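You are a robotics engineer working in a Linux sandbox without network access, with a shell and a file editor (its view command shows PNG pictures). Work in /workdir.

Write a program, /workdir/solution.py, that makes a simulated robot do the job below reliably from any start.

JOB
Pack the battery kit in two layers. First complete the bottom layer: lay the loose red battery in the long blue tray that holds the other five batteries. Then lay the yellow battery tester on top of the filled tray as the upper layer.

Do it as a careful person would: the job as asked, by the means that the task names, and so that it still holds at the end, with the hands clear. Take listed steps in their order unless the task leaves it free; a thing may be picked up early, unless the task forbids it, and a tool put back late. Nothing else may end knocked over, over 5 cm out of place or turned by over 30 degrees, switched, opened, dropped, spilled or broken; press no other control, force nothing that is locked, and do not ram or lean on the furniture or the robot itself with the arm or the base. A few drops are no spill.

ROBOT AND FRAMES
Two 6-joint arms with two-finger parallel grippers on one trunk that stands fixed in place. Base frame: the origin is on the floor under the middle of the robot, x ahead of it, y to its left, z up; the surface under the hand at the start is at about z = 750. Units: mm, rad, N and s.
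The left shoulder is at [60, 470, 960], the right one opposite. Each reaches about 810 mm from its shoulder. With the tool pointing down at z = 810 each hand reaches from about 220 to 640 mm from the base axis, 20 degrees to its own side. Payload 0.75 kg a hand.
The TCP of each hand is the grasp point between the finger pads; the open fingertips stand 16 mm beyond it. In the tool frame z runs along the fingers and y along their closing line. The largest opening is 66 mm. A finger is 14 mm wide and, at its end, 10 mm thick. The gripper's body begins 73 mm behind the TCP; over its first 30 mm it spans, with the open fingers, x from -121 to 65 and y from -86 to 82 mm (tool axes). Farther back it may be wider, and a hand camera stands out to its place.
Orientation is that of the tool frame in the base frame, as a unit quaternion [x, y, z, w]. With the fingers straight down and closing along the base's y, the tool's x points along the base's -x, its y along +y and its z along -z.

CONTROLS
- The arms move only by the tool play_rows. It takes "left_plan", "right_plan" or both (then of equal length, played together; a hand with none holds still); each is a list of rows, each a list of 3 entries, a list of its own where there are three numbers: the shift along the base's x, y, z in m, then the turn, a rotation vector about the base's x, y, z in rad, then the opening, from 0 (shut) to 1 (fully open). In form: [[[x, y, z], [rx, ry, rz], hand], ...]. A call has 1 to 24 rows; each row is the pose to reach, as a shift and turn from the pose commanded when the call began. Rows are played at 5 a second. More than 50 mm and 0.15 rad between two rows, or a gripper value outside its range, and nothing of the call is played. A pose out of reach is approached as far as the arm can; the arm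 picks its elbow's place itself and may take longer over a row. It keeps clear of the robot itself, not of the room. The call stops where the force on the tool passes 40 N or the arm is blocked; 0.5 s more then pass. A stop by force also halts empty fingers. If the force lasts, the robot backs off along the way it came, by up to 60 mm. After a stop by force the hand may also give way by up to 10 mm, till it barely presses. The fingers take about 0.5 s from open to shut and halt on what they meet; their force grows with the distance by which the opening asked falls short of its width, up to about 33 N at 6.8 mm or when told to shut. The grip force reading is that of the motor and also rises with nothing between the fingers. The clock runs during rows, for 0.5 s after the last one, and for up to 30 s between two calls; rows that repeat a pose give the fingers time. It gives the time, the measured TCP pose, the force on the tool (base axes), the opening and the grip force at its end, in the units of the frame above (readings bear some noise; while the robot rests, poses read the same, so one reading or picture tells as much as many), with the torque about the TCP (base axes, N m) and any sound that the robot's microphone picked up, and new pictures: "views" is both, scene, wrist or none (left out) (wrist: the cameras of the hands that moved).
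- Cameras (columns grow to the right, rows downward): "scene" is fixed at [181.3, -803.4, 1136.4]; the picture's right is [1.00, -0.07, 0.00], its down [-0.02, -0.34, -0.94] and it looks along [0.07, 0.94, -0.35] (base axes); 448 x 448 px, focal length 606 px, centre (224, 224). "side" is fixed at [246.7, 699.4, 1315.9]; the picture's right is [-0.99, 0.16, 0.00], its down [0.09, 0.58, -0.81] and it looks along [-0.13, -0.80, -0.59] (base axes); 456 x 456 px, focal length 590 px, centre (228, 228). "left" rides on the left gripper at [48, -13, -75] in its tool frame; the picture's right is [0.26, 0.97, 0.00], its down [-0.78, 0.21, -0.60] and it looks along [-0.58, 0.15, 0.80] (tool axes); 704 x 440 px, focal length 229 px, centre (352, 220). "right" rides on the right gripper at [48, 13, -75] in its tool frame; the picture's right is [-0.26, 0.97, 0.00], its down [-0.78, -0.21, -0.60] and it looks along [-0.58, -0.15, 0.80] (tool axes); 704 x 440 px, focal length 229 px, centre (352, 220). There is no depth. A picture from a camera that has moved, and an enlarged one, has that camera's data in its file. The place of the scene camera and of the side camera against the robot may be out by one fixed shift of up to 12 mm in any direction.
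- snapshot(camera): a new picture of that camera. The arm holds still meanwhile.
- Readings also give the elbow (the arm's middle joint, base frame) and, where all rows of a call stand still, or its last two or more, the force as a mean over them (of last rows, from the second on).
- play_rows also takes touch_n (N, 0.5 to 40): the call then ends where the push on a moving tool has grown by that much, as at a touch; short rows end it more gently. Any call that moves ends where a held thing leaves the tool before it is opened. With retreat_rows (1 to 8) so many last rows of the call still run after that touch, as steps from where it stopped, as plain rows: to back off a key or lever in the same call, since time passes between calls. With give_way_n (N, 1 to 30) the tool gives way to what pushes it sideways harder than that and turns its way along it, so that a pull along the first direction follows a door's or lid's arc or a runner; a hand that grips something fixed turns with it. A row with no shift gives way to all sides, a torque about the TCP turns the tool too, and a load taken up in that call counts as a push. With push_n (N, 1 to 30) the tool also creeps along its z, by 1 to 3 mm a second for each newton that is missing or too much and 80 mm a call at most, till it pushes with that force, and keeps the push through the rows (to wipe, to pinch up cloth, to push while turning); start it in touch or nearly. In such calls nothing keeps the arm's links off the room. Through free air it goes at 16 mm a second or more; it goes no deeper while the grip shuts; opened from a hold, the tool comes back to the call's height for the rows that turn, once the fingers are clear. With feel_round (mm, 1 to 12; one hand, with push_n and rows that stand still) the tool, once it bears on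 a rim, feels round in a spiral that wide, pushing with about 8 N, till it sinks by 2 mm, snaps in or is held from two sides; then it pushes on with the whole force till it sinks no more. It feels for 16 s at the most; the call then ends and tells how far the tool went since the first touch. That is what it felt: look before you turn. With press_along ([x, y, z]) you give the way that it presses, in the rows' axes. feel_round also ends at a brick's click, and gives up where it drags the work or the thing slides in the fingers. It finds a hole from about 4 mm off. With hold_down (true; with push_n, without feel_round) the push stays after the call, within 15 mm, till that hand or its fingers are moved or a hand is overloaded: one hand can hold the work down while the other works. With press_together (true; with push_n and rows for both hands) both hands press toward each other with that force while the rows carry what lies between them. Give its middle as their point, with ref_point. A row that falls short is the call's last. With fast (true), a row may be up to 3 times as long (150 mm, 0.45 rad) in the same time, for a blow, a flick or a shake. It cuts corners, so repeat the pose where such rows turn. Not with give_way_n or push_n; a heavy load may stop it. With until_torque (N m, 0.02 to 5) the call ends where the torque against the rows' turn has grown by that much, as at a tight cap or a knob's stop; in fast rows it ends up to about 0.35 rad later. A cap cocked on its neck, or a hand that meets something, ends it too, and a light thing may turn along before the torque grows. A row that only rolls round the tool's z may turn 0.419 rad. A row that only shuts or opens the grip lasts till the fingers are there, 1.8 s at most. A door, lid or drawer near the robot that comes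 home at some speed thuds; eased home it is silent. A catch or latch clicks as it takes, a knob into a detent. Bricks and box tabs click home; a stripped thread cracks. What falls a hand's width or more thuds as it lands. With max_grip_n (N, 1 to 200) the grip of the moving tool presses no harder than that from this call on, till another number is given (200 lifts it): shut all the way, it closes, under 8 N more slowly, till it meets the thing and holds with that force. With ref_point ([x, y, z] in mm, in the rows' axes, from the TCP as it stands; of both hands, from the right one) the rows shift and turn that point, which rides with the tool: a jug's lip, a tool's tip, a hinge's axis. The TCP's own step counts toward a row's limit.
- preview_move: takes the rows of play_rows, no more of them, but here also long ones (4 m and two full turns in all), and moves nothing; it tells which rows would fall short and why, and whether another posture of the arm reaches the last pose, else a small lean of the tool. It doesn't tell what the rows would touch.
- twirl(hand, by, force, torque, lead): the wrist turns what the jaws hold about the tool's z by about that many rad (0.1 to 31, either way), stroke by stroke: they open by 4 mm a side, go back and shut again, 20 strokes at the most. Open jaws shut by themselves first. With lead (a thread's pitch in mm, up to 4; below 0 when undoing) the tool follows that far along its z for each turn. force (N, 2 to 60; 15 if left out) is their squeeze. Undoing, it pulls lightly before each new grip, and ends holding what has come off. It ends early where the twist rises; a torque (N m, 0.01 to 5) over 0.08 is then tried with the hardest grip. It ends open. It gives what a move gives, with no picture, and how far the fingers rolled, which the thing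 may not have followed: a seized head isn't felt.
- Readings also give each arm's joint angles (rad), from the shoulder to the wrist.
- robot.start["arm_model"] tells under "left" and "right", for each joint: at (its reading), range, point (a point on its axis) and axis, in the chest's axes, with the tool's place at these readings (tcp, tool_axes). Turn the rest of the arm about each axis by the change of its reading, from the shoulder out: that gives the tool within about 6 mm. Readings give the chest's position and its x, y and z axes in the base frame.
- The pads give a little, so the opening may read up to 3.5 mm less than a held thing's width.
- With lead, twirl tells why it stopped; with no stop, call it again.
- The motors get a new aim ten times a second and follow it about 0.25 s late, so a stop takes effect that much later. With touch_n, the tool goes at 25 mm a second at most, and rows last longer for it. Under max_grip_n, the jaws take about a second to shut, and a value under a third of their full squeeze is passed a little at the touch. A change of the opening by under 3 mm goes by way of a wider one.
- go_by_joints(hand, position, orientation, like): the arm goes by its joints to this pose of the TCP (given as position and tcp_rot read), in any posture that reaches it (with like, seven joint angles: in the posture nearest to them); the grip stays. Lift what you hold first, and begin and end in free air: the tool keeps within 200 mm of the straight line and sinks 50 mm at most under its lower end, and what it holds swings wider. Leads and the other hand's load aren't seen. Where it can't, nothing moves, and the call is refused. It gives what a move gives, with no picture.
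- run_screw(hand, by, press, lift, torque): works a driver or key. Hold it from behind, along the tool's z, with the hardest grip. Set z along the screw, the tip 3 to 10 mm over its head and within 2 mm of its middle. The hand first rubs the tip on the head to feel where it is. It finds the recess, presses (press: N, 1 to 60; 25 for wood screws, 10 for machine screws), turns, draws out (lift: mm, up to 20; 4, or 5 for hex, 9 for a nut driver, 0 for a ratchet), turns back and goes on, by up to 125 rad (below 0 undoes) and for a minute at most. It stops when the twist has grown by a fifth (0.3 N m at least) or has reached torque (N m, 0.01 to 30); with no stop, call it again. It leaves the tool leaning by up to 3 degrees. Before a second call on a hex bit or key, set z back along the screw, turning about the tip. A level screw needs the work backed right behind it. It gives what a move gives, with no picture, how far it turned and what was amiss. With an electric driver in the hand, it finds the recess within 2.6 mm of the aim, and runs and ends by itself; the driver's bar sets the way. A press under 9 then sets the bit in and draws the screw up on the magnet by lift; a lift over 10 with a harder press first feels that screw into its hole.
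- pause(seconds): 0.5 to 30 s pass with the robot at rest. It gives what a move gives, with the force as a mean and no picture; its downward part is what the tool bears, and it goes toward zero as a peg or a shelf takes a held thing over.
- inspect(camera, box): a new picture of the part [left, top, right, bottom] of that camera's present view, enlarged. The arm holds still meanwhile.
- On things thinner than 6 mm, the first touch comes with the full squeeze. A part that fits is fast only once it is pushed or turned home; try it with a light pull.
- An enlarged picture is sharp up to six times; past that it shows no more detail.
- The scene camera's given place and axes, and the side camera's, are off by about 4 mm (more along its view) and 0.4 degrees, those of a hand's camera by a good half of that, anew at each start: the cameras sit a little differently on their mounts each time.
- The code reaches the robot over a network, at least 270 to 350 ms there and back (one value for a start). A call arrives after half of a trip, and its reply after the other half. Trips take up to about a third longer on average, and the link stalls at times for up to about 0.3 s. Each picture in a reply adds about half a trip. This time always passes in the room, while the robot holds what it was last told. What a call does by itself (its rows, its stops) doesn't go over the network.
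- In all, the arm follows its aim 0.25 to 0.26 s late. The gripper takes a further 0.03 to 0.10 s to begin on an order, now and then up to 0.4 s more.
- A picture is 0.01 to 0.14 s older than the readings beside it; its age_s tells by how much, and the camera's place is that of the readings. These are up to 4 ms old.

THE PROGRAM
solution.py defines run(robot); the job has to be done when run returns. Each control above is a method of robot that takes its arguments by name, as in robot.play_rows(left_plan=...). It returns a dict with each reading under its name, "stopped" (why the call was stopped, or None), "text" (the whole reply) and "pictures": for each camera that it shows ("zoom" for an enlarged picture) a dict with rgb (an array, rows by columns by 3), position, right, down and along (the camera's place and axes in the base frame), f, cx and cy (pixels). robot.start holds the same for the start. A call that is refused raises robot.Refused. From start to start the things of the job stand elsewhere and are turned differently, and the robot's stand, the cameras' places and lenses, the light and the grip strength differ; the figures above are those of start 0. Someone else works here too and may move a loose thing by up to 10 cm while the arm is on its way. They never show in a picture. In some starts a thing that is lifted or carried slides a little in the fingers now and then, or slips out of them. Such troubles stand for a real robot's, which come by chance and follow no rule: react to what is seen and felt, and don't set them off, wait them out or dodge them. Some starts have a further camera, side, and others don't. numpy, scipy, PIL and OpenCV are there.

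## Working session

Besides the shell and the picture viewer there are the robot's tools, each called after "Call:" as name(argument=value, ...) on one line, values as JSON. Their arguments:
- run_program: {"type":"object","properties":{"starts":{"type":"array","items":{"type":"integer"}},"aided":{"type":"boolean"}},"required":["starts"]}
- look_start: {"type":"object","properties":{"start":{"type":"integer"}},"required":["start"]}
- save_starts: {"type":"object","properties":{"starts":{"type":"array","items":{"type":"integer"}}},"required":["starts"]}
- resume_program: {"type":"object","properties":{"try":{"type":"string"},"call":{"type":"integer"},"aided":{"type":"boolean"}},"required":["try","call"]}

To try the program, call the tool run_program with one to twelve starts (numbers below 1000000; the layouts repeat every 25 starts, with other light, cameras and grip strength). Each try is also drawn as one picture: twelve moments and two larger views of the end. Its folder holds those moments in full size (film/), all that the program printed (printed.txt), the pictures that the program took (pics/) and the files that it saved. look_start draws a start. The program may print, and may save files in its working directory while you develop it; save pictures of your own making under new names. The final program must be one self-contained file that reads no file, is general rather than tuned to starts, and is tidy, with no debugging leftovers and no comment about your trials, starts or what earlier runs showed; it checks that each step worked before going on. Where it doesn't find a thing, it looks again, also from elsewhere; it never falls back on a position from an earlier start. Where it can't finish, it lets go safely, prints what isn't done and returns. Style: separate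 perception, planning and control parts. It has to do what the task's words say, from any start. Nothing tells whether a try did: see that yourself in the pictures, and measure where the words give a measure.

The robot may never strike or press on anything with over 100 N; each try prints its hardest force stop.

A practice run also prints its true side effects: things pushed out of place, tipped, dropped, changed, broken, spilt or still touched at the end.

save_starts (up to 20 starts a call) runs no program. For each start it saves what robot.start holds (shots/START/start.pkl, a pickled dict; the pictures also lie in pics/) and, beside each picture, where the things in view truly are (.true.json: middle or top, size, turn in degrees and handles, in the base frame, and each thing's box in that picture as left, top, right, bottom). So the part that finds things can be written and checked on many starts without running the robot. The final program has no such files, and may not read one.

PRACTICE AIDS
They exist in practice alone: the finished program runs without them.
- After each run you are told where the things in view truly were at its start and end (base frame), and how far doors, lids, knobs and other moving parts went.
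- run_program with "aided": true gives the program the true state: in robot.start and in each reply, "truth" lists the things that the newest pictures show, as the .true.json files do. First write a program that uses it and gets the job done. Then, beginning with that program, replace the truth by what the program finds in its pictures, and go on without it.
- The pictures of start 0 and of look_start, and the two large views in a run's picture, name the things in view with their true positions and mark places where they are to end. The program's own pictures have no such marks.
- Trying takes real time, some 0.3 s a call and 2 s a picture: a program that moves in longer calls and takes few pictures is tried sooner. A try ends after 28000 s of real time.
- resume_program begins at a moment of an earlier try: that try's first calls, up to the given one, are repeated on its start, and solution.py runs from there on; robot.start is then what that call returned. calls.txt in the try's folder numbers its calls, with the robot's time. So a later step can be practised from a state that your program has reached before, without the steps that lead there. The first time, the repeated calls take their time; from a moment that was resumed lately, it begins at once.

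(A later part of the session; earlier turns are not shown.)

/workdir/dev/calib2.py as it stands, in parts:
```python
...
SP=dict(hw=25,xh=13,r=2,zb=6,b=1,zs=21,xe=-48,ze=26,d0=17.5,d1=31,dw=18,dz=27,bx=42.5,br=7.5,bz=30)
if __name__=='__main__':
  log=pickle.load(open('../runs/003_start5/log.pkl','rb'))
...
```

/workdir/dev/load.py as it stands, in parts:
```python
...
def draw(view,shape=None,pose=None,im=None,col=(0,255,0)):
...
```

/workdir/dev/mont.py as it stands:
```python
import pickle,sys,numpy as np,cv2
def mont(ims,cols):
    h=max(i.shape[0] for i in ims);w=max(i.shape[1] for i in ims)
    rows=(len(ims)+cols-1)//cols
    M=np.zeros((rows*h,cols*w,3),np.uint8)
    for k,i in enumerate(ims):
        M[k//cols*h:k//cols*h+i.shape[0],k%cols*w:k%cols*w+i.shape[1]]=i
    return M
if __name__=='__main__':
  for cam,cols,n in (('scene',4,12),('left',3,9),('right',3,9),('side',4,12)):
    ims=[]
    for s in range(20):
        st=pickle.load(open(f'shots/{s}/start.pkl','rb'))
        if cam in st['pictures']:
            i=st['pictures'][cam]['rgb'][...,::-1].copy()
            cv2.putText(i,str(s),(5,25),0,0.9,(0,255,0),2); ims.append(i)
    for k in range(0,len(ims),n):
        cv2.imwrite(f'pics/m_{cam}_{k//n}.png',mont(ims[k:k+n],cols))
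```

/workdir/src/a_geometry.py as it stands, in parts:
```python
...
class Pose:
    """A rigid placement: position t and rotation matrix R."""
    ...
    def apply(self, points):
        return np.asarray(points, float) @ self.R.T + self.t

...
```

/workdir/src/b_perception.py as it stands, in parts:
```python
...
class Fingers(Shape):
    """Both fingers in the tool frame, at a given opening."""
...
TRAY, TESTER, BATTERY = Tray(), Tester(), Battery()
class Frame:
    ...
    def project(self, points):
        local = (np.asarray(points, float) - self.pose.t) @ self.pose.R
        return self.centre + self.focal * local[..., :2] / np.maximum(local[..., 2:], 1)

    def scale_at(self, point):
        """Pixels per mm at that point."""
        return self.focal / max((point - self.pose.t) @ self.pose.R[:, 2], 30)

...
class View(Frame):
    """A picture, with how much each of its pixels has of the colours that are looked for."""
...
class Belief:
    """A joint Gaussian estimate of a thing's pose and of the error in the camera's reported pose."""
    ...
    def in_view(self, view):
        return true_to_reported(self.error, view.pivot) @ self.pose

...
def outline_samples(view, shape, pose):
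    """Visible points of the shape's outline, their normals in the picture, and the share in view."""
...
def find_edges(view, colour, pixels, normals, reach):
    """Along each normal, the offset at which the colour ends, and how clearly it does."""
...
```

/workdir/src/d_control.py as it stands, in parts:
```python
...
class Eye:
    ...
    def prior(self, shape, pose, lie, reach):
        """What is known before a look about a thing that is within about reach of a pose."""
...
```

View /workdir/runs/006_start0/film.png

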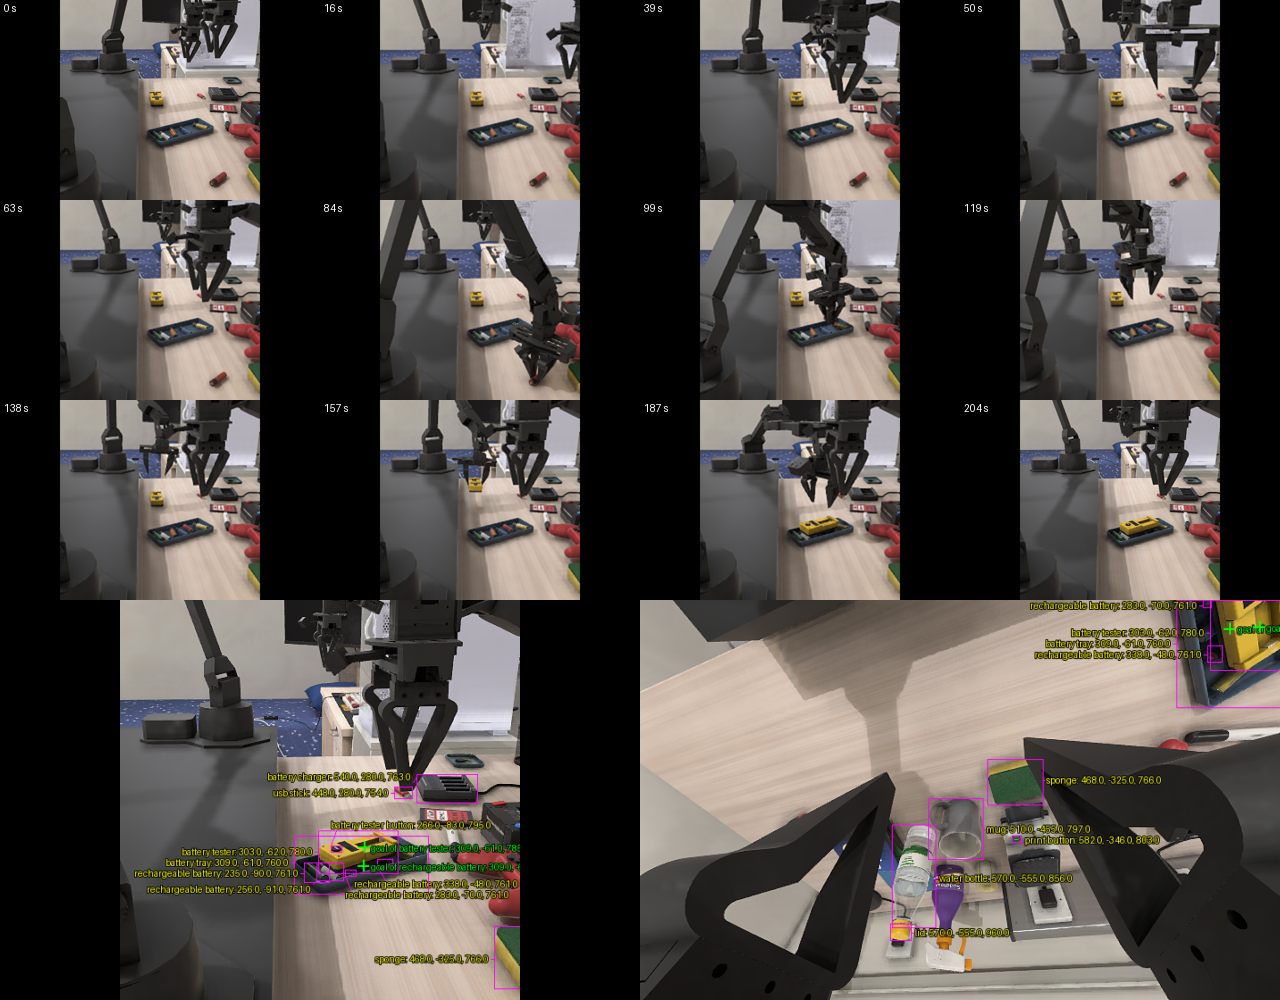

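```bash
cd /workdir; wc -l src/*; cut -c1-175 runs/006_start0/printed.txt | head -112; sed -n '93,103p' runs/006_start0/calls.txt | cut -c1-300
```

```text
   75 src/a_geometry.py
  399 src/b_perception.py
  226 src/c_planning.py
  223 src/d_control.py
  180 src/e_job.py
 1103 total
 mv c1 t3.2 r [ 290. -380. 1000.] err [0.1 1.4 1.7] rot [ 0.   0.5 -0.1] F [11.1, 6.7, 5.5] w 66.0 
 mv c2 t7.2 l [ 290.  380. 1000.] err [ 3.2 -2.2  4.2] rot [-0.5  0.2  0.2] F [12.0, -6.3, 2.9] w 66.0 
  fit#0 c3 fingers z1.0 sup 0.91 vis 1.00 str 1.4 t [ 1.  -2.  -1.4] yaw -0.0 tilt [-0.  0.] dz 0.0 w [-0. -0.]
  fit#1 c4 fingers z2.8 sup 0.82 vis 0.89 str 0.7 t [ 0.2 -0.1 -0.2] yaw -0.0 tilt [-0.   0.1] dz 0.0 w [-0. -0.]
  fit#2 c5 fingers z1.0 sup 0.83 vis 1.00 str 1.4 t [-0.4  0.2  2.6] yaw 0.0 tilt [-0. -0.] dz -0.0 w [ 0. -0.]
  fit#3 c6 fingers z2.9 sup 0.80 vis 0.89 str 0.6 t [0.  0.1 0.2] yaw 0.0 tilt [-0. -0.] dz -0.0 w [ 0. -0.]
  fit#4 c8 tray z3.1 sup 0.48 vis 0.43 str 0.4 t [296.6 -61.6 750. ] yaw 26.8 tilt [-0. -0.] dz -0.7 w [ 0.5 -0.6]
  fit#5 c8 tray z3.1 sup 0.49 vis 0.43 str 0.3 t [295.8 -64.  750. ] yaw 26.8 tilt [-0.2 -0.4] dz 0.0 w [ 0.2 -0.5]
 mv c10 t15.5 r [ 420. -300. 1000.] err [-0.5 -4.5 -0.6] rot [ 0.3 -0.3  0.5] F [-13.1, -6.8, -6.4] w 66.0 
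  fit#6 c12 tray z2.8 sup 0.07 vis 1.00 str 0.3 t [ 514.8 -327.5  750. ] yaw -2.7 tilt [-0.  0.] dz 0.1 w [-0.2 -0.5]
  fit#7 c12 tray z2.8 sup 0.27 vis 1.00 str 2.6 t [ 516.6 -324.4  759.1] yaw -1.8 tilt [-19.4  -9.1] dz -3.9 w [1.2 0.5]
 mv c13 t20.2 r [ 290. -380. 1000.] err [2.8 4.  1.2] rot [ 0.   0.1 -0.2] F [11.5, 5.1, 2.8] w 66.0 
 mv c14 t23.2 l [ 420.  300. 1000.] err [-4.3  3.2 -0.4] rot [-0.3 -0.2 -0.2] F [-14.4, 7.1, -5.6] w 66.0 
 mv c16 t26.9 l [ 290.  380. 1000.] err [ 4.4 -3.4  2.4] rot [0.2 0.2 0.2] F [12.2, -5.0, 2.7] w 66.0 
 mv c17 t30.5 r [ 340. -150. 1000.] err [-1.7 -4.2 -0.9] rot [-0.2 -0.3  0.1] F [-10.4, -12.3, -7.7] w 66.0 
  fit#8 c19 tray z2.7 sup 0.68 vis 0.69 str 0.7 t [322.1 -64.9 750. ] yaw 27.5 tilt [-0.  0.] dz -1.4 w [-0.1 -1.9]
  fit#9 c19 tray z2.7 sup 0.68 vis 0.69 str 0.6 t [318.9 -63.  751.2] yaw 27.5 tilt [-0.5  1.3] dz -0.5 w [ 0.2 -1.2]
 mv c20 t35.5 r [ 290. -380. 1000.] err [0.8 4.9 0.8] rot [-0.2 -0.2  0.3] F [10.5, 5.3, 1.3] w 66.0 
 mv c21 t38.9 l [ 340.  150. 1000.] err [-3.2  4.3 -0.2] rot [ 0.3 -0.3  0.1] F [-11.2, 13.8, -6.9] w 66.0 
  fit#10 c23 tray z2.3 sup 0.59 vis 0.51 str 0.4 t [389.3 -27.6 750. ] yaw 25.8 tilt [ 0. -0.] dz -0.4 w [0.1 0.5]
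  fit#11 c23 tray z2.3 sup 0.61 vis 0.49 str 0.4 t [390.5 -29.9 750.2] yaw 26.0 tilt [ 1.2 -1.3] dz -0.1 w [ 0.  -0.4]
  fit#12 c24 tray z3.1 sup 0.58 vis 0.39 str 1.3 t [272.4 -80.8 750. ] yaw 26.0 tilt [ 0. -0.] dz -1.2 w [0.3 1.2]
  fit#13 c24 tray z3.1 sup 0.66 vis 0.39 str 2.5 t [285.4 -89.6 752.6] yaw 45.7 tilt [22.1  4.2] dz -1.1 w [-1.6  1.4]
 mv c25 t44.7 l [ 290.  380. 1000.] err [ 2.3 -4.4 -0.8] rot [-0.1  0.2 -0.3] F [12.8, -6.1, 2.8] w 66.0 
 mv c26 t49.5 r [ 330. -330. 1000.] err [-3.1 -5.   0.9] rot [ 0.4  1.1 -0.6] F [-8.9, -5.5, -3.2] w 66.0 
  fit#14 c28 tray z4.5 sup 0.98 vis 0.78 str 0.5 t [300.5 -61.4 750. ] yaw 27.4 tilt [-0.  0.] dz 0.9 w [ 0.6 -1.6]
 mv c29 t54.8 r [300.5 -61.4 885. ] err [ 0.6 -1.8 -2.5] rot [-0.1 -0.1  0.1] F [-7.8, -15.7, -2.0] w 66.0 
  fit#15 c32 tray z2.1 sup 0.98 vis 0.91 str 0.9 t [309.9 -63.6 750. ] yaw 27.5 tilt [-0.  0.] dz -3.2 w [ 1.4 -1.5]
== survey_tray ->  
== gap [40.   0.  10.7] 95
 mv c35 t65.0 r [ 290. -380. 1000.] err [6.1 5.7 1.5] rot [-0.9  0.5  0.8] F [11.1, 5.0, 2.0] w 66.0 
  fit#16 c37 battery z8.0 sup 0.94 vis 1.00 str 0.9 t [ 370.8 -293.3  757. ] yaw 41.1 tilt [-0.  0.] dz 0.5 w [ 0.9 -2.9]
  fit#17 c37 battery z8.0 sup 0.73 vis 1.00 str 1.0 t [ 362.1 -299.2  757. ] yaw -138.6 tilt [-0.  0.] dz 1.9 w [-0.3 -1.2]
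== choose_grip battery -> ('right', 1.0, 0, 0) 
 mv c38 t70.8 r [ 359.5 -303.7  865.5] err [-7.5 -6.2  1.4] rot [ 0.3  0.6 -0.7] F [-10.2, -6.3, 2.0] w 66.0 
  fit#18 c40 battery z4.5 sup 0.95 vis 1.00 str 1.1 t [ 367.4 -295.8  757. ] yaw 41.3 tilt [-0.1 -0. ] dz 1.4 w [ 0.5 -2.5]
  fit#19 c40 battery z4.5 sup 0.77 vis 1.00 str 0.6 t [ 363.3 -297.8  757. ] yaw -138.5 tilt [-0. -0.] dz 0.8 w [-0.3 -0.7]
== choose_grip battery -> ('right', 1.0, 0, 0) 
 mv c41 t75.4 r [ 359.3 -302.2  821.6] err [5.1 2.5 2.8] rot [ 0.6 -0.5  0. ] F [2.7, -0.4, 6.0] w 32.1 
  fit#20 c42 battery z3.1 sup 0.97 vis 1.00 str 0.6 t [ 364.5 -297.2  757.1] yaw -138.5 tilt [0. 0.] dz 0.2 w [-0.1 -0.8]
 mv c43 t78.7 r [ 359.8 -301.4  792.2] err [-0.3  0.1 -0.5] rot [-0.1 -0.1  0.2] F [3.8, 1.7, 5.0] w 32.1 
  fit#21 c44 battery z2.7 sup 0.73 vis 1.00 str 1.0 t [ 365.7 -296.7  756.9] yaw -138.6 tilt [0.1 0. ] dz 0.9 w [-0.1 -0.9]
 mv c45 t82.6 r [ 361.  -300.8  766.3] err [-0.8 -0.6 -0.2] rot [-0.1 -0.1  0. ] F [-2.2, -0.3, 8.1] w 31.8 T
== lower -> -0.2 31.8
== grasp battery ->  12.7
 mv c47 t87.2 r [ 359.2 -299.6  834.5] err [ -4.8  -5.1 -12.4] rot [-1.2  1.9  0.3] F [-2.3, -0.6, -10.9] w 12.6 
  fit#22 c48 battery z2.3 sup 0.67 vis 0.38 str 1.4 t [-6.7 -0.3 10.2] yaw 0.1 tilt [-5.2 -0. ] dz 0.0 w [-0. -0.]
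  fit#23 c48 battery z2.3 sup 0.66 vis 0.39 str 0.6 t [-6.7 -0.4 10.7] yaw 0.2 tilt [-5.7 -0. ] dz -0.0 w [-0. -0.]
 mv c49 t92.8 r [345.9 -46.  827.3] err [ 6.4 -0.5  6.6] rot [ 1.6  1.2 -0.3] F [-11.4, -16.4, -0.5] w 12.6 
  fit#24 c50 battery z1.0 sup 0.77 vis 0.35 str 1.3 t [-6.7 -0.2  9.7] yaw 0.3 tilt [-4.8 -0. ] dz 0.0 w [-0. -0.]
  fit#25 c50 tray z1.0 sup 0.96 vis 0.69 str 1.5 t [305.8 -66.8 750. ] yaw 27.4 tilt [0. 0.] dz -5.0 w [ 0. -0.]
  fit#26 c51 battery z1.0 sup 0.69 vis 0.34 str 0.5 t [-6.5 -0.1  9.1] yaw 0.3 tilt [-5.1 -0. ] dz 0.0 w [-0. -0.]
  fit#27 c51 battery z1.0 sup 0.72 vis 0.34 str 0.3 t [-6.5 -0.   8.8] yaw 0.3 tilt [-5. -0.] dz 0.0 w [-0. -0.]
  fit#28 c51 tray z1.0 sup 0.98 vis 0.68 str 0.5 t [305.2 -67.3 750. ] yaw 27.3 tilt [0. 0.] dz -5.7 w [-0.3  0.3]
 mv c52 t97.0 r [341.2 -49.9 802.2] err [3.4 1.8 3. ] rot [ 0.3 -0.3  0.2] F [4.7, 4.0, 4.5] w 12.6 
 mv c53 t99.1 r [341.2 -49.9 802.2] err [-1.1 -0.6 -2.8] rot [-0.3  0.2  0.2] F [5.2, 6.6, 3.3] w 12.6 
  fit#29 c54 battery z1.0 sup 0.80 vis 0.35 str 0.4 t [-6.7  0.   9.6] yaw 0.1 tilt [-5.1 -0. ] dz -0.0 w [-0. -0.]
  fit#30 c54 tray z1.0 sup 0.95 vis 0.55 str 0.9 t [304.3 -66.3 749.9] yaw 27.3 tilt [ 0.1 -0. ] dz -5.2 w [-0.4  0.5]
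 mv c55 t102.7 r [340.4 -49.1 776.5] err [0.4 0.1 3.1] rot [ 0.3 -0.3  0.1] F [-0.7, -1.3, 5.2] w 12.6 T
 mv c56 t104.8 r [340.4 -49.1 776.5] err [0.4 0.1 0.6] rot [ 0.  -0.2 -0.1] F [3.5, 4.9, 5.5] w 12.6 T
== lower -> 0.6 12.6
== release ->  22.8
 mv c58 t110.1 r [340.5 -49.4 859.3] err [ -3.4  -3.5 -23.6] rot [-1.9  1.7  0.1] F [-1.6, -1.6, -7.9] w 22.8 
 mv c59 t112.4 r [337.1 -52.9 859.5] err [1.  0.7 0.4] rot [ 0.1  0.1 -0.2] F [-1.2, -0.7, -8.2] w 22.8 
 mv c60 t114.6 r [304.3 -66.3 884.9] err [3.4 4.4 6.7] rot [ 0.3 -0.7  0.1] F [11.9, 17.0, -2.5] w 22.8 
  fit#31 c63 tray z2.1 sup 0.98 vis 0.94 str 2.7 t [309.3 -64.9 750. ] yaw 27.5 tilt [-0.3 -0. ] dz -3.4 w [ 1.  -1.2]
== survey_tray ->  
== gap [50.   0.  10.7] 95
  fit#32 c65 battery z4.5 sup 0.92 vis 1.00 str 1.0 t [333.3 -47.5 766. ] yaw 119.8 tilt [-7.6 -0.5] dz -3.5 w [ 1.  -1.2]
  fit#33 c65 battery z4.5 sup 0.93 vis 1.00 str 0.8 t [333.4 -47.6 765.9] yaw -59.3 tilt [ 4.2 -0.5] dz -3.5 w [ 1.  -1.2]
== packed battery True [29.6 -2.  16.5] -87 [4.2 0.3]
  fit#34 c68 tray z2.1 sup 0.99 vis 0.94 str 0.8 t [309.8 -64.3 750. ] yaw 27.5 tilt [-0.1 -0. ] dz -3.4 w [ 1.2 -1.4]
== survey_tray ->  
== gap [50.   0.  10.7] 95
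 mv c71 t130.1 r [ 290. -380. 1000.] err [ 2.4  2.1 12.4] rot [-2.9  0.2  0.5] F [8.1, 5.4, 0.0] w 65.9 
  fit#35 c74 tester z4.4 sup 0.49 vis 0.73 str 0.8 t [245.  237.8 750. ] yaw 90.9 tilt [-0. -0.] dz 1.7 w [1.4 1.5]
  fit#36 c74 tester z4.4 sup 0.92 vis 0.65 str 0.4 t [247.6 234.8 750. ] yaw -89.3 tilt [0. 0.] dz -0.1 w [0.6 0.9]
== choose_grip tester -> ('left', 0, 0, 4) 
 mv c75 t137.8 l [254.5 236.6 874.4] err [-2.1  3.5  1.9] rot [0.3 0.8 0.4] F [-8.0, 10.6, 1.5] w 66.0 
  fit#37 c77 tester z2.2 sup 0.57 vis 1.00 str 1.0 t [249.5 234.5 750. ] yaw 90.7 tilt [-0.1 -0. ] dz 1.2 w [2.5 0.6]
  fit#38 c77 tester z2.2 sup 0.99 vis 1.00 str 0.2 t [249.3 231.4 750. ] yaw -89.3 tilt [-0.  0.] dz 0.1 w [0.7 0.7]
== choose_grip tester -> ('left', 0, 0, 4) 
 mv c78 t142.4 l [253.3 232.1 829.3] err [ 2.7 -3.1  3.6] rot [-0.8 -0.6 -0.1] F [3.1, -1.9, 6.5] w 66.0 
  fit#39 c79 tester z1.8 sup 0.98 vis 1.00 str 0.2 t [249.1 231.1 750. ] yaw -89.3 tilt [-0.  0.] dz 0.2 w [0.8 0.7]
 mv c80 t145.8 l [249.9 231.1 799.2] err [-0.4 -0.5  0.6] rot [ 0.1 -0.2  0.2] F [2.4, -2.7, 6.7] w 66.0 
  fit#40 c81 tester z1.5 sup 0.97 vis 1.00 str 0.1 t [249.2 231.  750. ] yaw -89.3 tilt [-0. -0.] dz 0.3 w [0.7 0.6]
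 mv c82 t149.7 l [250.  231.  774.2] err [-1.2 -0.4  0.9] rot [ 0.  -0.1  0. ] F [2.3, -2.0, 6.6] w 66.0 T
 mv c83 t151.7 l [250.  231.  774.2] err [-1.9  0.4 -0.4] rot [ 0.2  0.1 -0.3] F [-1.0, -1.5, 7.0] w 66.0 T
== lower -> -0.4 66.0
== grasp tester ->  50.1
 mv c85 t156.4 l [248.  231.7 842.8] err [ -4.2   6.4 -12.2] rot [ 1.7  1.5 -0.1] F [-2.0, 0.7, -11.9] w 50.1 
  fit#41 c86 tester z1.3 sup 0.99 vis 0.84 str 2.2 t [-0.2  0.4 23.1] yaw 179.4 tilt [ 0.7 -2.1] dz 0.0 w [ 0. -0.]
 mv c87 t162.0 l [427.2  36.3 833.9] err [-0.1 -3.4  2.2] rot [-1.3  1.7  0.3] F [-20.1, 22.3, -1.5] w 50.1 
  fit#42 c88 tester z1.0 sup 0.78 vis 0.83 str 1.3 t [-0.4  0.3 23. ] yaw 179.4 tilt [ 0.7 -1.1] dz 0.0 w [0. 0.]
  fit#43 c88 tray z1.0 sup 0.95 vis 0.38 str 0.7 t [304.5 -67.  750. ] yaw 25.1 tilt [0. 0.] dz 1.2 w [0.1 0.9]
 mv c89 t166.3 l [305.1 -66.7 834.3] err [ 2.4  1.1 -0.1] rot [-0.  -0.3 -0. ] F [-12.7, 29.4, -0.2] w 50.1 
  fit#44 c90 tester z1.0 sup 0.82 vis 0.83 str 1.2 t [-0.3  0.1 22.9] yaw 179.4 tilt [ 0.8 -1.1] dz 0.0 w [ 0. -0.]
  fit#45 c90 tray z1.0 sup 1.00 vis 0.14 str 0.1 t [304.6 -67.2 750. ] yaw 25.3 tilt [ 0. -0.] dz 1.0 w [0.3 0.9]
 mv c91 t169.4 l [305.1 -67.  815.1] err [-0.2  2.4  1.5] rot [ 0.2 -0.3 -0.2] F [-13.6, 31.4, 0.2] w 50.1 
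 mv c92 t171.4 l [305.1 -67.  815.1] err [-0.1 -0.1 -0.4] rot [0. 0. 0.] F [-13.4, 31.7, -0.5] w 50.1 
  fit#46 c93 tester z1.0 sup 0.85 vis 0.83 str 1.6 t [-0.3  0.3 23. ] yaw 179.4 tilt [ 0.6 -1.5] dz -0.0 w [0. 0.]
  fit#47 c93 tray z1.0 sup 1.00 vis 0.13 str 0.2 t [304.7 -67.4 750. ] yaw 25.4 tilt [-0.  0.] dz 1.1 w [0.4 0.9]
 mv c94 t175.1 l [305.2 -67.2 790. ] err [-0.5 -2.1  5.6] rot [-0.5 -0.4  0. ] F [4.0, -6.6, 4.1] w 50.1 T
   !! 95  []
 mv c95 t176.7 l [305.2 -67.2 790. ] err [-1.5  0.3  2.9] rot [0.5 0.2 0. ] F [-11.3, 27.0, -0.2] w 50.1 T STOP
== lower -> 5.0 50.1
== release ->  61.8
 mv c98 t182.3 l [302.8 -65.8 859.4] err [ -2.4   1.2 -20.3] rot [1.7 0.7 0. ] F [-1.1, 3.5, -8.1] w 61.8 
 mv c99 t184.6 l [300.4 -64.6 858.9] err [ 1.5 -3.6 11.3] rot [-1.  -0.4 -0. ] F [-7.6, 16.9, -5.5] w 61.8 
   !! 100  []
 mv c100 t186.4 l [304.7 -67.4 885. ] err [ -3.1  -1.1 -20.1] rot [  5.5  -2.  -75.1] F [9.7, -20.7, 4.2] w 61.8  STOP
Starting over: the left hand was stopped on its way.
93 171.7 s snapshot
94 175.1 s play_rows
95 176.7 s play_rows
96 177.8 s play_rows
97 179.5 s play_rows
98 182.3 s play_rows
99 184.6 s play_rows
100 186.4 s play_rows
101 189.1 s play_rows
102 192.6 s play_rows
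103 194.2 s play_rows
```

```bash
cd /workdir/dev && cat > fits.py <<'EOF'
from load import *
SH=dict(tray=TRAY,tester=TESTER,battery=BATTERY,fingers=Fingers(66))
def getfit(e):
    rgb=cv2.imdecode(e['jpg'],1)[...,::-1]
    v=View(dict(rgb=rgb,f=e['f'],cx=e['c'][0]+.5,cy=e['c'][1]+.5),Pose(*e['pose']),e['pivot'],e['cast'])
    v.open=cv2.imdecode(e['open'],0).astype(np.float32)
    B=lambda q:Belief(Pose(q[0],q[1]),q[2],q[3])
    return v,SH[e['shape']],B(e['prior']),B(e['post'])
def show(v,sh,b,prior=None,label=''):
    im=draw(v);im=cv2.convertScaleAbs(im,alpha=1.3)
    if prior: draw(v,sh,prior.in_view(v),im,(255,255,0))
    pose=b.in_view(v);P,n,_=outline_samples(v,sh,pose)
    if len(P):
        px=v.project(pose.apply(P));o,c=find_edges(v,sh.colour,px,n,3);tol=2.5*(.4+.04*v.scale_at(pose.t))
        for e,oo,cc in zip(px,o,c): cv2.circle(im,tuple((e*16).astype(int)),20,(0,0,255) if cc<=.25 else (0,255,255) if abs(oo)>tol else (0,255,0),-1,cv2.LINE_AA,4)
    cv2.putText(im,label,(8,24),0,.7,(255,255,255),2);return im
def loadrun(r): return pickle.load(open(glob.glob(f'/workdir/runs/{r}*/fits.pkl')[0],'rb'))
if __name__=='__main__':
    ims=[]
    for a in sys.argv[1:]:
        r,ks=a.split(':');L=loadrun(r)
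        for k in ks.split(','):
            v,sh,p,b=getfit(L[int(k)]);ims.append(show(v,sh,b,None,f'{r} #{k}'))
    cv2.imwrite('/workdir/pics/a.png',mont(ims,3 if len(ims)>4 else 2))
EOF
python3 fits.py 006:4,8,10,33,21,22,43,45,1; ls ../runs/006_start0 ../runs/006_start0/film; python3 -c "
import cv2
a=cv2.imread('/workdir/runs/006_start0/film.png')[820:890,280:530];b=cv2.imread('/workdir/start0/pics/000_scene.png')[270:340,198:448]
cv2.imwrite('/workdir/pics/b.png',cv2.resize(cv2.vconcat([a,b]),None,fx=4,fy=4,interpolation=cv2.INTER_CUBIC))"
```

```text
../runs/006_start0:
calls.txt
film
film.png
fits.pkl
pics
printed.txt
solution.py

../runs/006_start0/film:
00_0s.png
01_16s.png
02_39s.png
03_50s.png
04_63s.png
05_84s.png
06_99s.png
07_119s.png
08_138s.png
09_157s.png
10_187s.png
11_204s.png
```

View /workdir/pics/a.png

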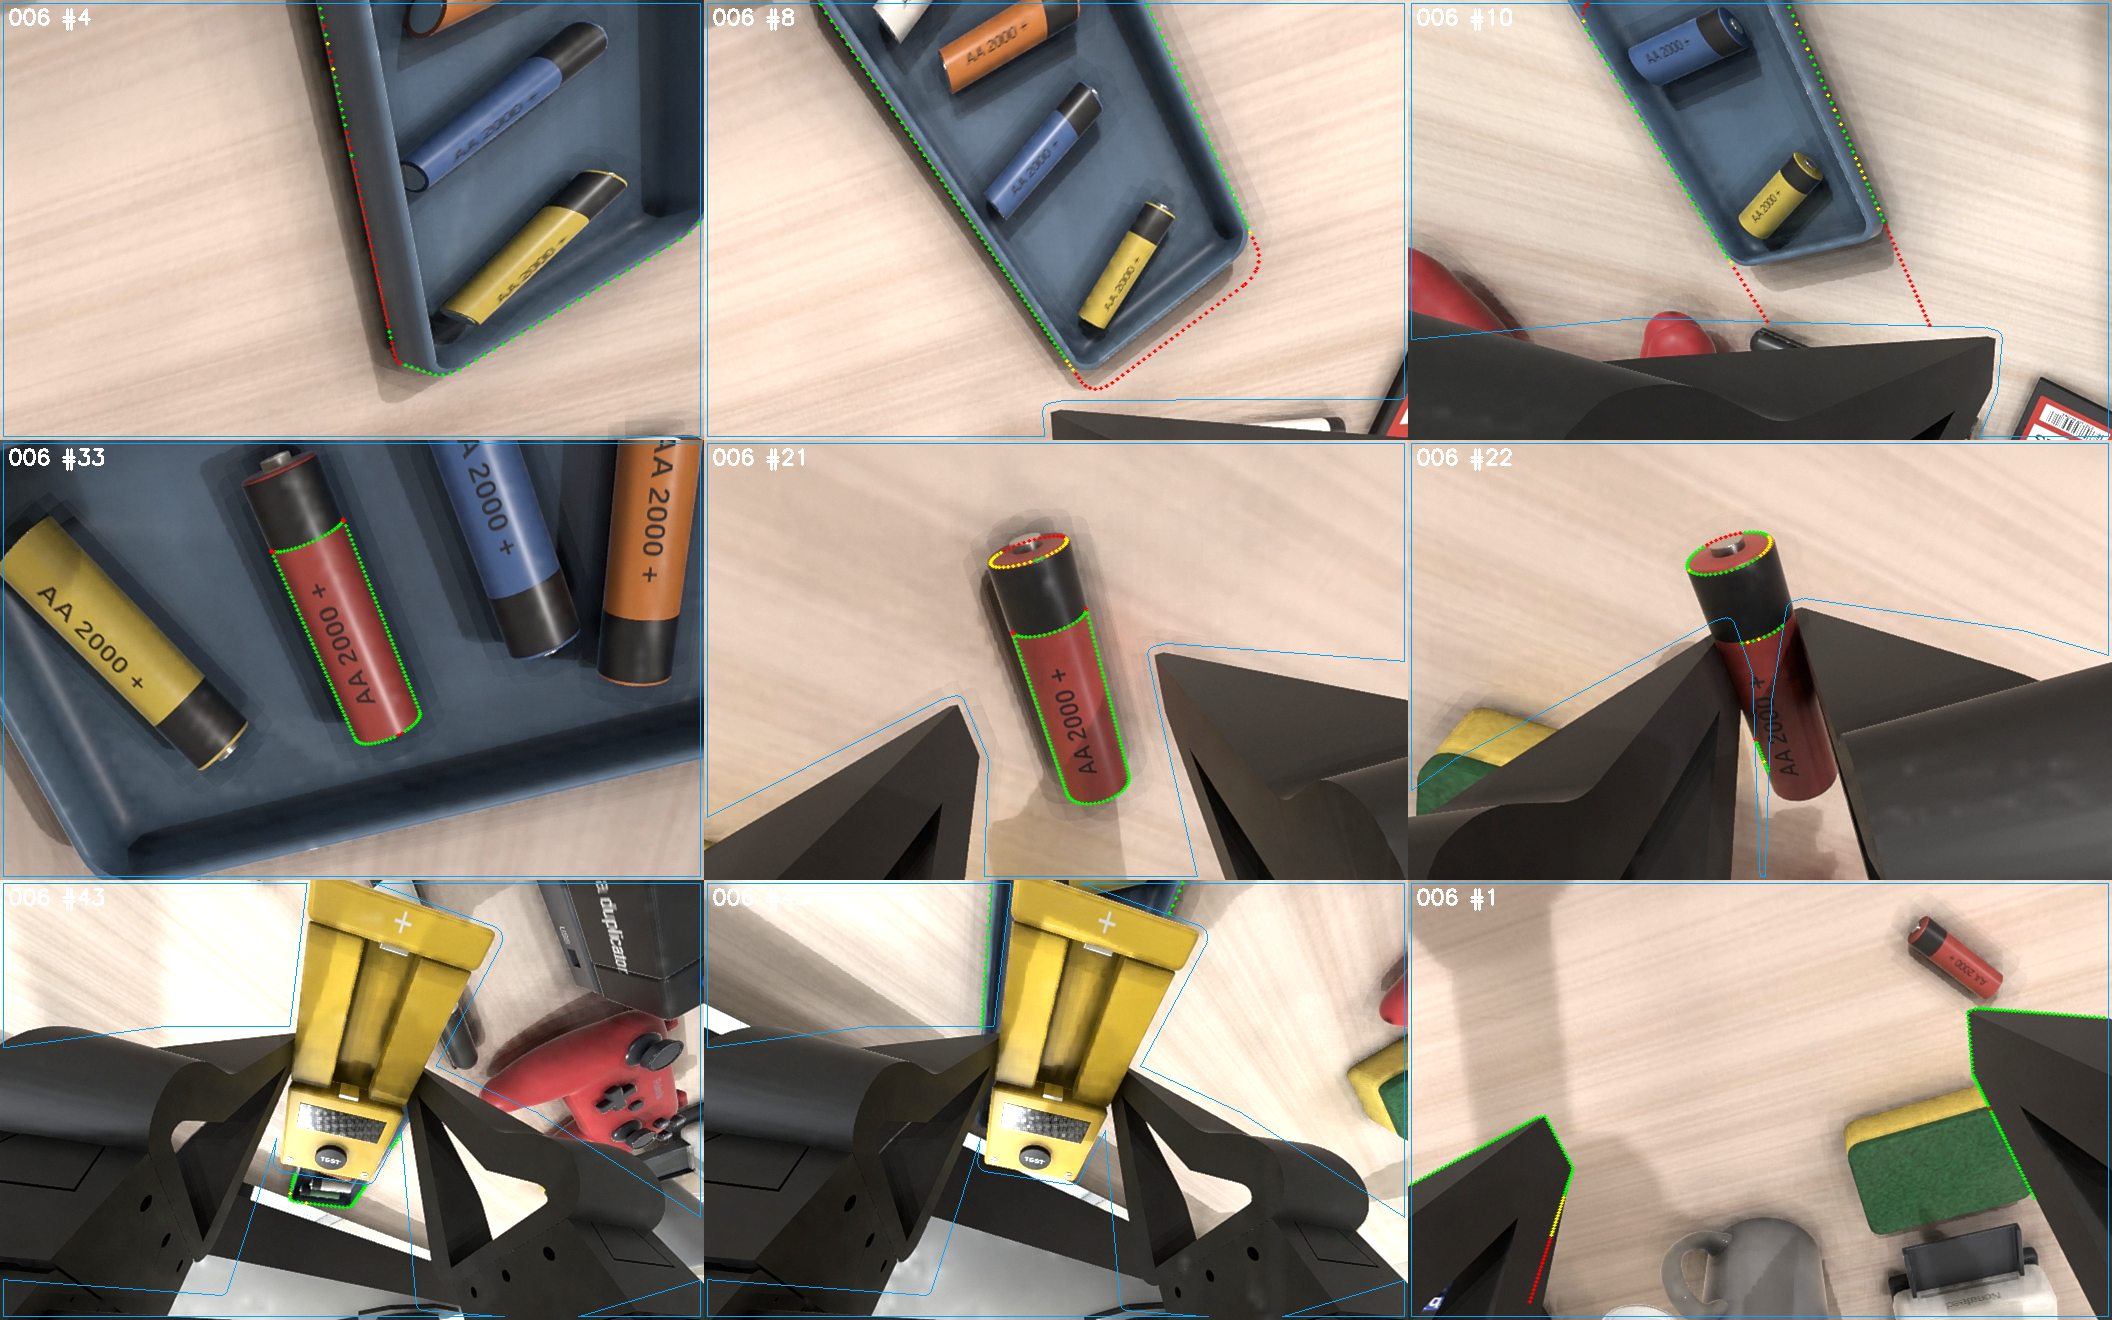

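View /workdir/pics/b.png

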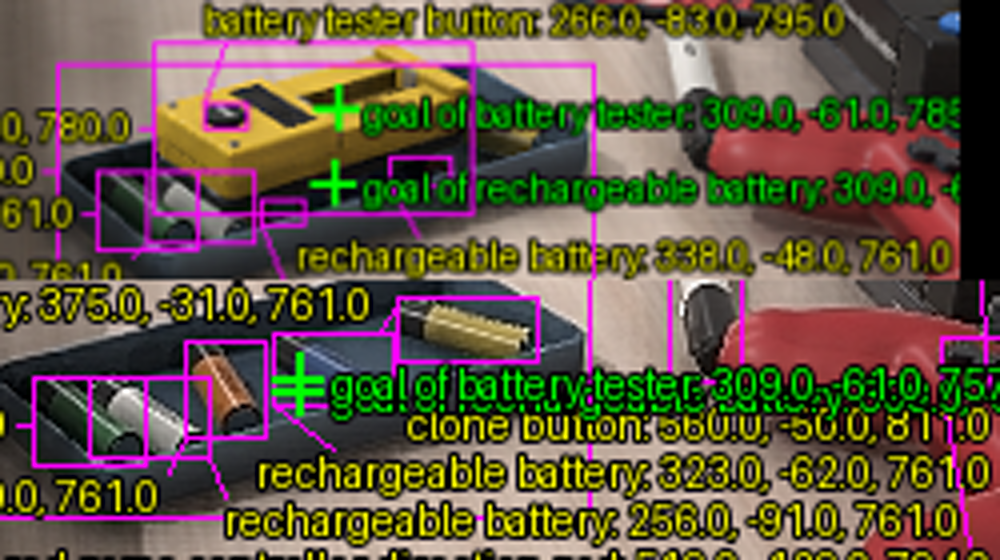

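```bash
cd /workdir; wc -l src/*; cat src/a_geometry.py; cat dev/build.sh; cat dev/hook.py
```

```text
   75 src/a_geometry.py
  399 src/b_perception.py
  226 src/c_planning.py
  223 src/d_control.py
  180 src/e_job.py
 1103 total
"""Pack the battery kit: the red battery goes into the blue tray, the yellow tester on top of it.

Lengths are in mm and angles in rad. Things are found by colour, measured by fitting their outlines
to the hand cameras' pictures, and approached in stages with a fresh look before each one.
"""
import copy
import itertools
from dataclasses import dataclass, replace

import cv2
import numpy as np
from scipy.spatial.transform import Rotation

# ======================================================================================== geometry

DEG = np.pi / 180
UP = np.array([0.0, 0.0, 1.0])
TABLE_Z = 750.0


def turn(vector):
    return Rotation.from_rotvec(np.asarray(vector, float)).as_matrix()


def turn_vector(matrix):
    return Rotation.from_matrix(matrix).as_rotvec()


def wrap(angle, period=2 * np.pi):
    return (angle + period / 2) % period - period / 2


def ramp(value, zero, one):
    return np.clip((value - zero) / (one - zero), 0, 1)


class Pose:
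    """A rigid placement: position t and rotation matrix R."""

    def __init__(self, t=(0, 0, 0), R=np.eye(3)):
        self.t, self.R = np.array(t, float), np.array(R, float)

    def __matmul__(self, other):
        return Pose(self.apply(other.t), self.R @ other.R)

    def inverse(self):
        return Pose(-self.t @ self.R, self.R.T)

    def apply(self, points):
        return np.asarray(points, float) @ self.R.T + self.t

    def shifted(self, shift):
        return Pose(self.t + shift, self.R)

    def nudged(self, step):
        """Shifted by step[:3] and turned on the spot by the rotation vector step[3:]."""
        return Pose(self.t + step[:3], turn(step[3:]) @ self.R)

    def angle_to(self, other):
        return np.linalg.norm(turn_vector(other.R @ self.R.T))

    @property
    def yaw(self):
        return np.arctan2(self.R[1, 0], self.R[0, 0])


def level(x, y, z, yaw):
    return Pose((x, y, z), turn(yaw * UP))


def axes_of(picture):
    """The camera's pose as a picture reports it."""
    axes = np.column_stack([picture["right"], picture["down"], picture["along"]])
    return Pose(picture["position"], Rotation.from_matrix(axes).as_matrix())

#!/bin/bash
cd /workdir; cat src/[a-e]_*.py > solution.py
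[ "$1" = final ] || cat dev/hook.py >> solution.py
python3 -c "import solution" && rm -rf __pycache__; wc -l solution.py


# ---- practice hook: logs only
import pickle as _pk, traceback as _tb
np.set_printoptions(precision=1,suppress=True,linewidth=200)
_S=dict(n=0,t=0,truth={},log=[])
def _truth(r):
    for t in r.get('truth') or []:
        if 'size' in t and 'centre' in t:
            c=t['centre'];a=np.radians(t['yaw'])
            if t['name']=='battery tray': _S['truth']['tray']=np.r_[c,t['yaw']]
            if t['name']=='battery tester': _S['truth']['tester']=np.r_[c,t['yaw']]
class _R:
    def __init__(s,r): s._r=r;s.start=r.start;s.Refused=r.Refused
    def __getattr__(s,k):
        def f(**a):
            r=getattr(s._r,k)(**a);_S['n']+=1;_S['t']=r.get('time_s',_S['t']);_S['last']=r;_truth(r)
            if r.get('stopped') or 'out of reach' in r['text'] or 'fall' in r['text'] or 'thud' in r['text']: print('   !!',_S['n'],r['text'].split('time_s')[0][:260].replace('\n',' '),[l for l in r['text'].split('\n') if 'sound' in l or 'thud' in l])
            return r
        return f
_fit=fit
def fit(view,shape,prior,reach_mm=10):
    b=_fit(view,shape,prior,reach_mm);k=len(_S['log'])
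    print(f"  fit#{k} c{_S['n']} {shape.name} z{view.focal/229:.1f} sup {b.support:.2f} vis {b.visible:.2f} str {b.strain:.1f} t {b.pose.t} yaw {b.pose.yaw/DEG:.1f} tilt {np.degrees(np.arcsin(b.pose.R[2,:2]))} dz {b.error[2]:.1f} w {b.error[3:5]/DEG}")
    ok,buf=cv2.imencode('.jpg',view.rgb[...,::-1].astype(np.uint8),[1,97,cv2.IMWRITE_JPEG_SAMPLING_FACTOR,cv2.IMWRITE_JPEG_SAMPLING_FACTOR_444])
    pk=lambda q:(q.pose.t,q.pose.R,q.error,q.covariance)
    _S['log'].append(dict(jpg=buf,open=cv2.imencode('.png',view.open.astype(np.uint8))[1],pose=(view.pose.t,view.pose.R),pivot=view.pivot,f=view.focal,c=view.centre,shape=shape.name,prior=pk(prior),post=pk(b),reach=reach_mm,cast=_S.get('cast'),support=b.support))
    return b
_look=Eye.look
def _lk(s,*a,**k): _S['cast']=s.cast;return _look(s,*a,**k)
Eye.look=_lk
_move=Hand.move
def _mv(s,goal,stride=25,**o):
    r=_move(s,goal,stride,**o)
    print(f" mv c{_S['n']} t{_S['t']} {s.side[0]} {goal.t} err {s.pose.t-goal.t} rot {turn_vector(s.pose.R@goal.R.T)/DEG} F {_S['last'][s.side+'_ft_force']} w {s.width} {'T' if o else ''}{' STOP' if r else ''}");return r
Hand.move=_mv
def _wrap(cls,name):
    f=getattr(cls,name)
    def g(s,*a,**k):
        r=f(s,*a,**k);print('==',name,*[x.name for x in a if isinstance(x,Shape)],'->',(r[0].hand.side,r[1].flip//3,round(r[1].pitch/DEG),round(r[1].roll/DEG)) if name=='choose_grip' else round(r,1) if isinstance(r,float) else '',getattr(s,'width',''));return r
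    setattr(cls,name,g)
for _c,_n in((Packer,'choose_grip'),(Packer,'survey_tray'),(Hand,'lower'),(Hand,'grasp'),(Hand,'release')): _wrap(_c,_n)
_ip=is_packed
def is_packed(shape,thing,tray):
    r=_ip(shape,thing,tray);p=tray.inverse()@thing;print('== packed',shape.name,r,p.apply(shape.middle*(1,1,0)),round(p.yaw/DEG),np.degrees(np.arcsin(p.R[2,:2])));return r
_wg=widest_gap
def widest_gap(v,t):
    g=_wg(v,t);print('== gap',g.t,round(g.yaw/DEG));return g
_run=run
def run(robot):
    try: _run(_R(robot))
    except Exception: print(_tb.format_exc())
    _pk.dump(_S['log'],open('fits.pkl','wb'))
```

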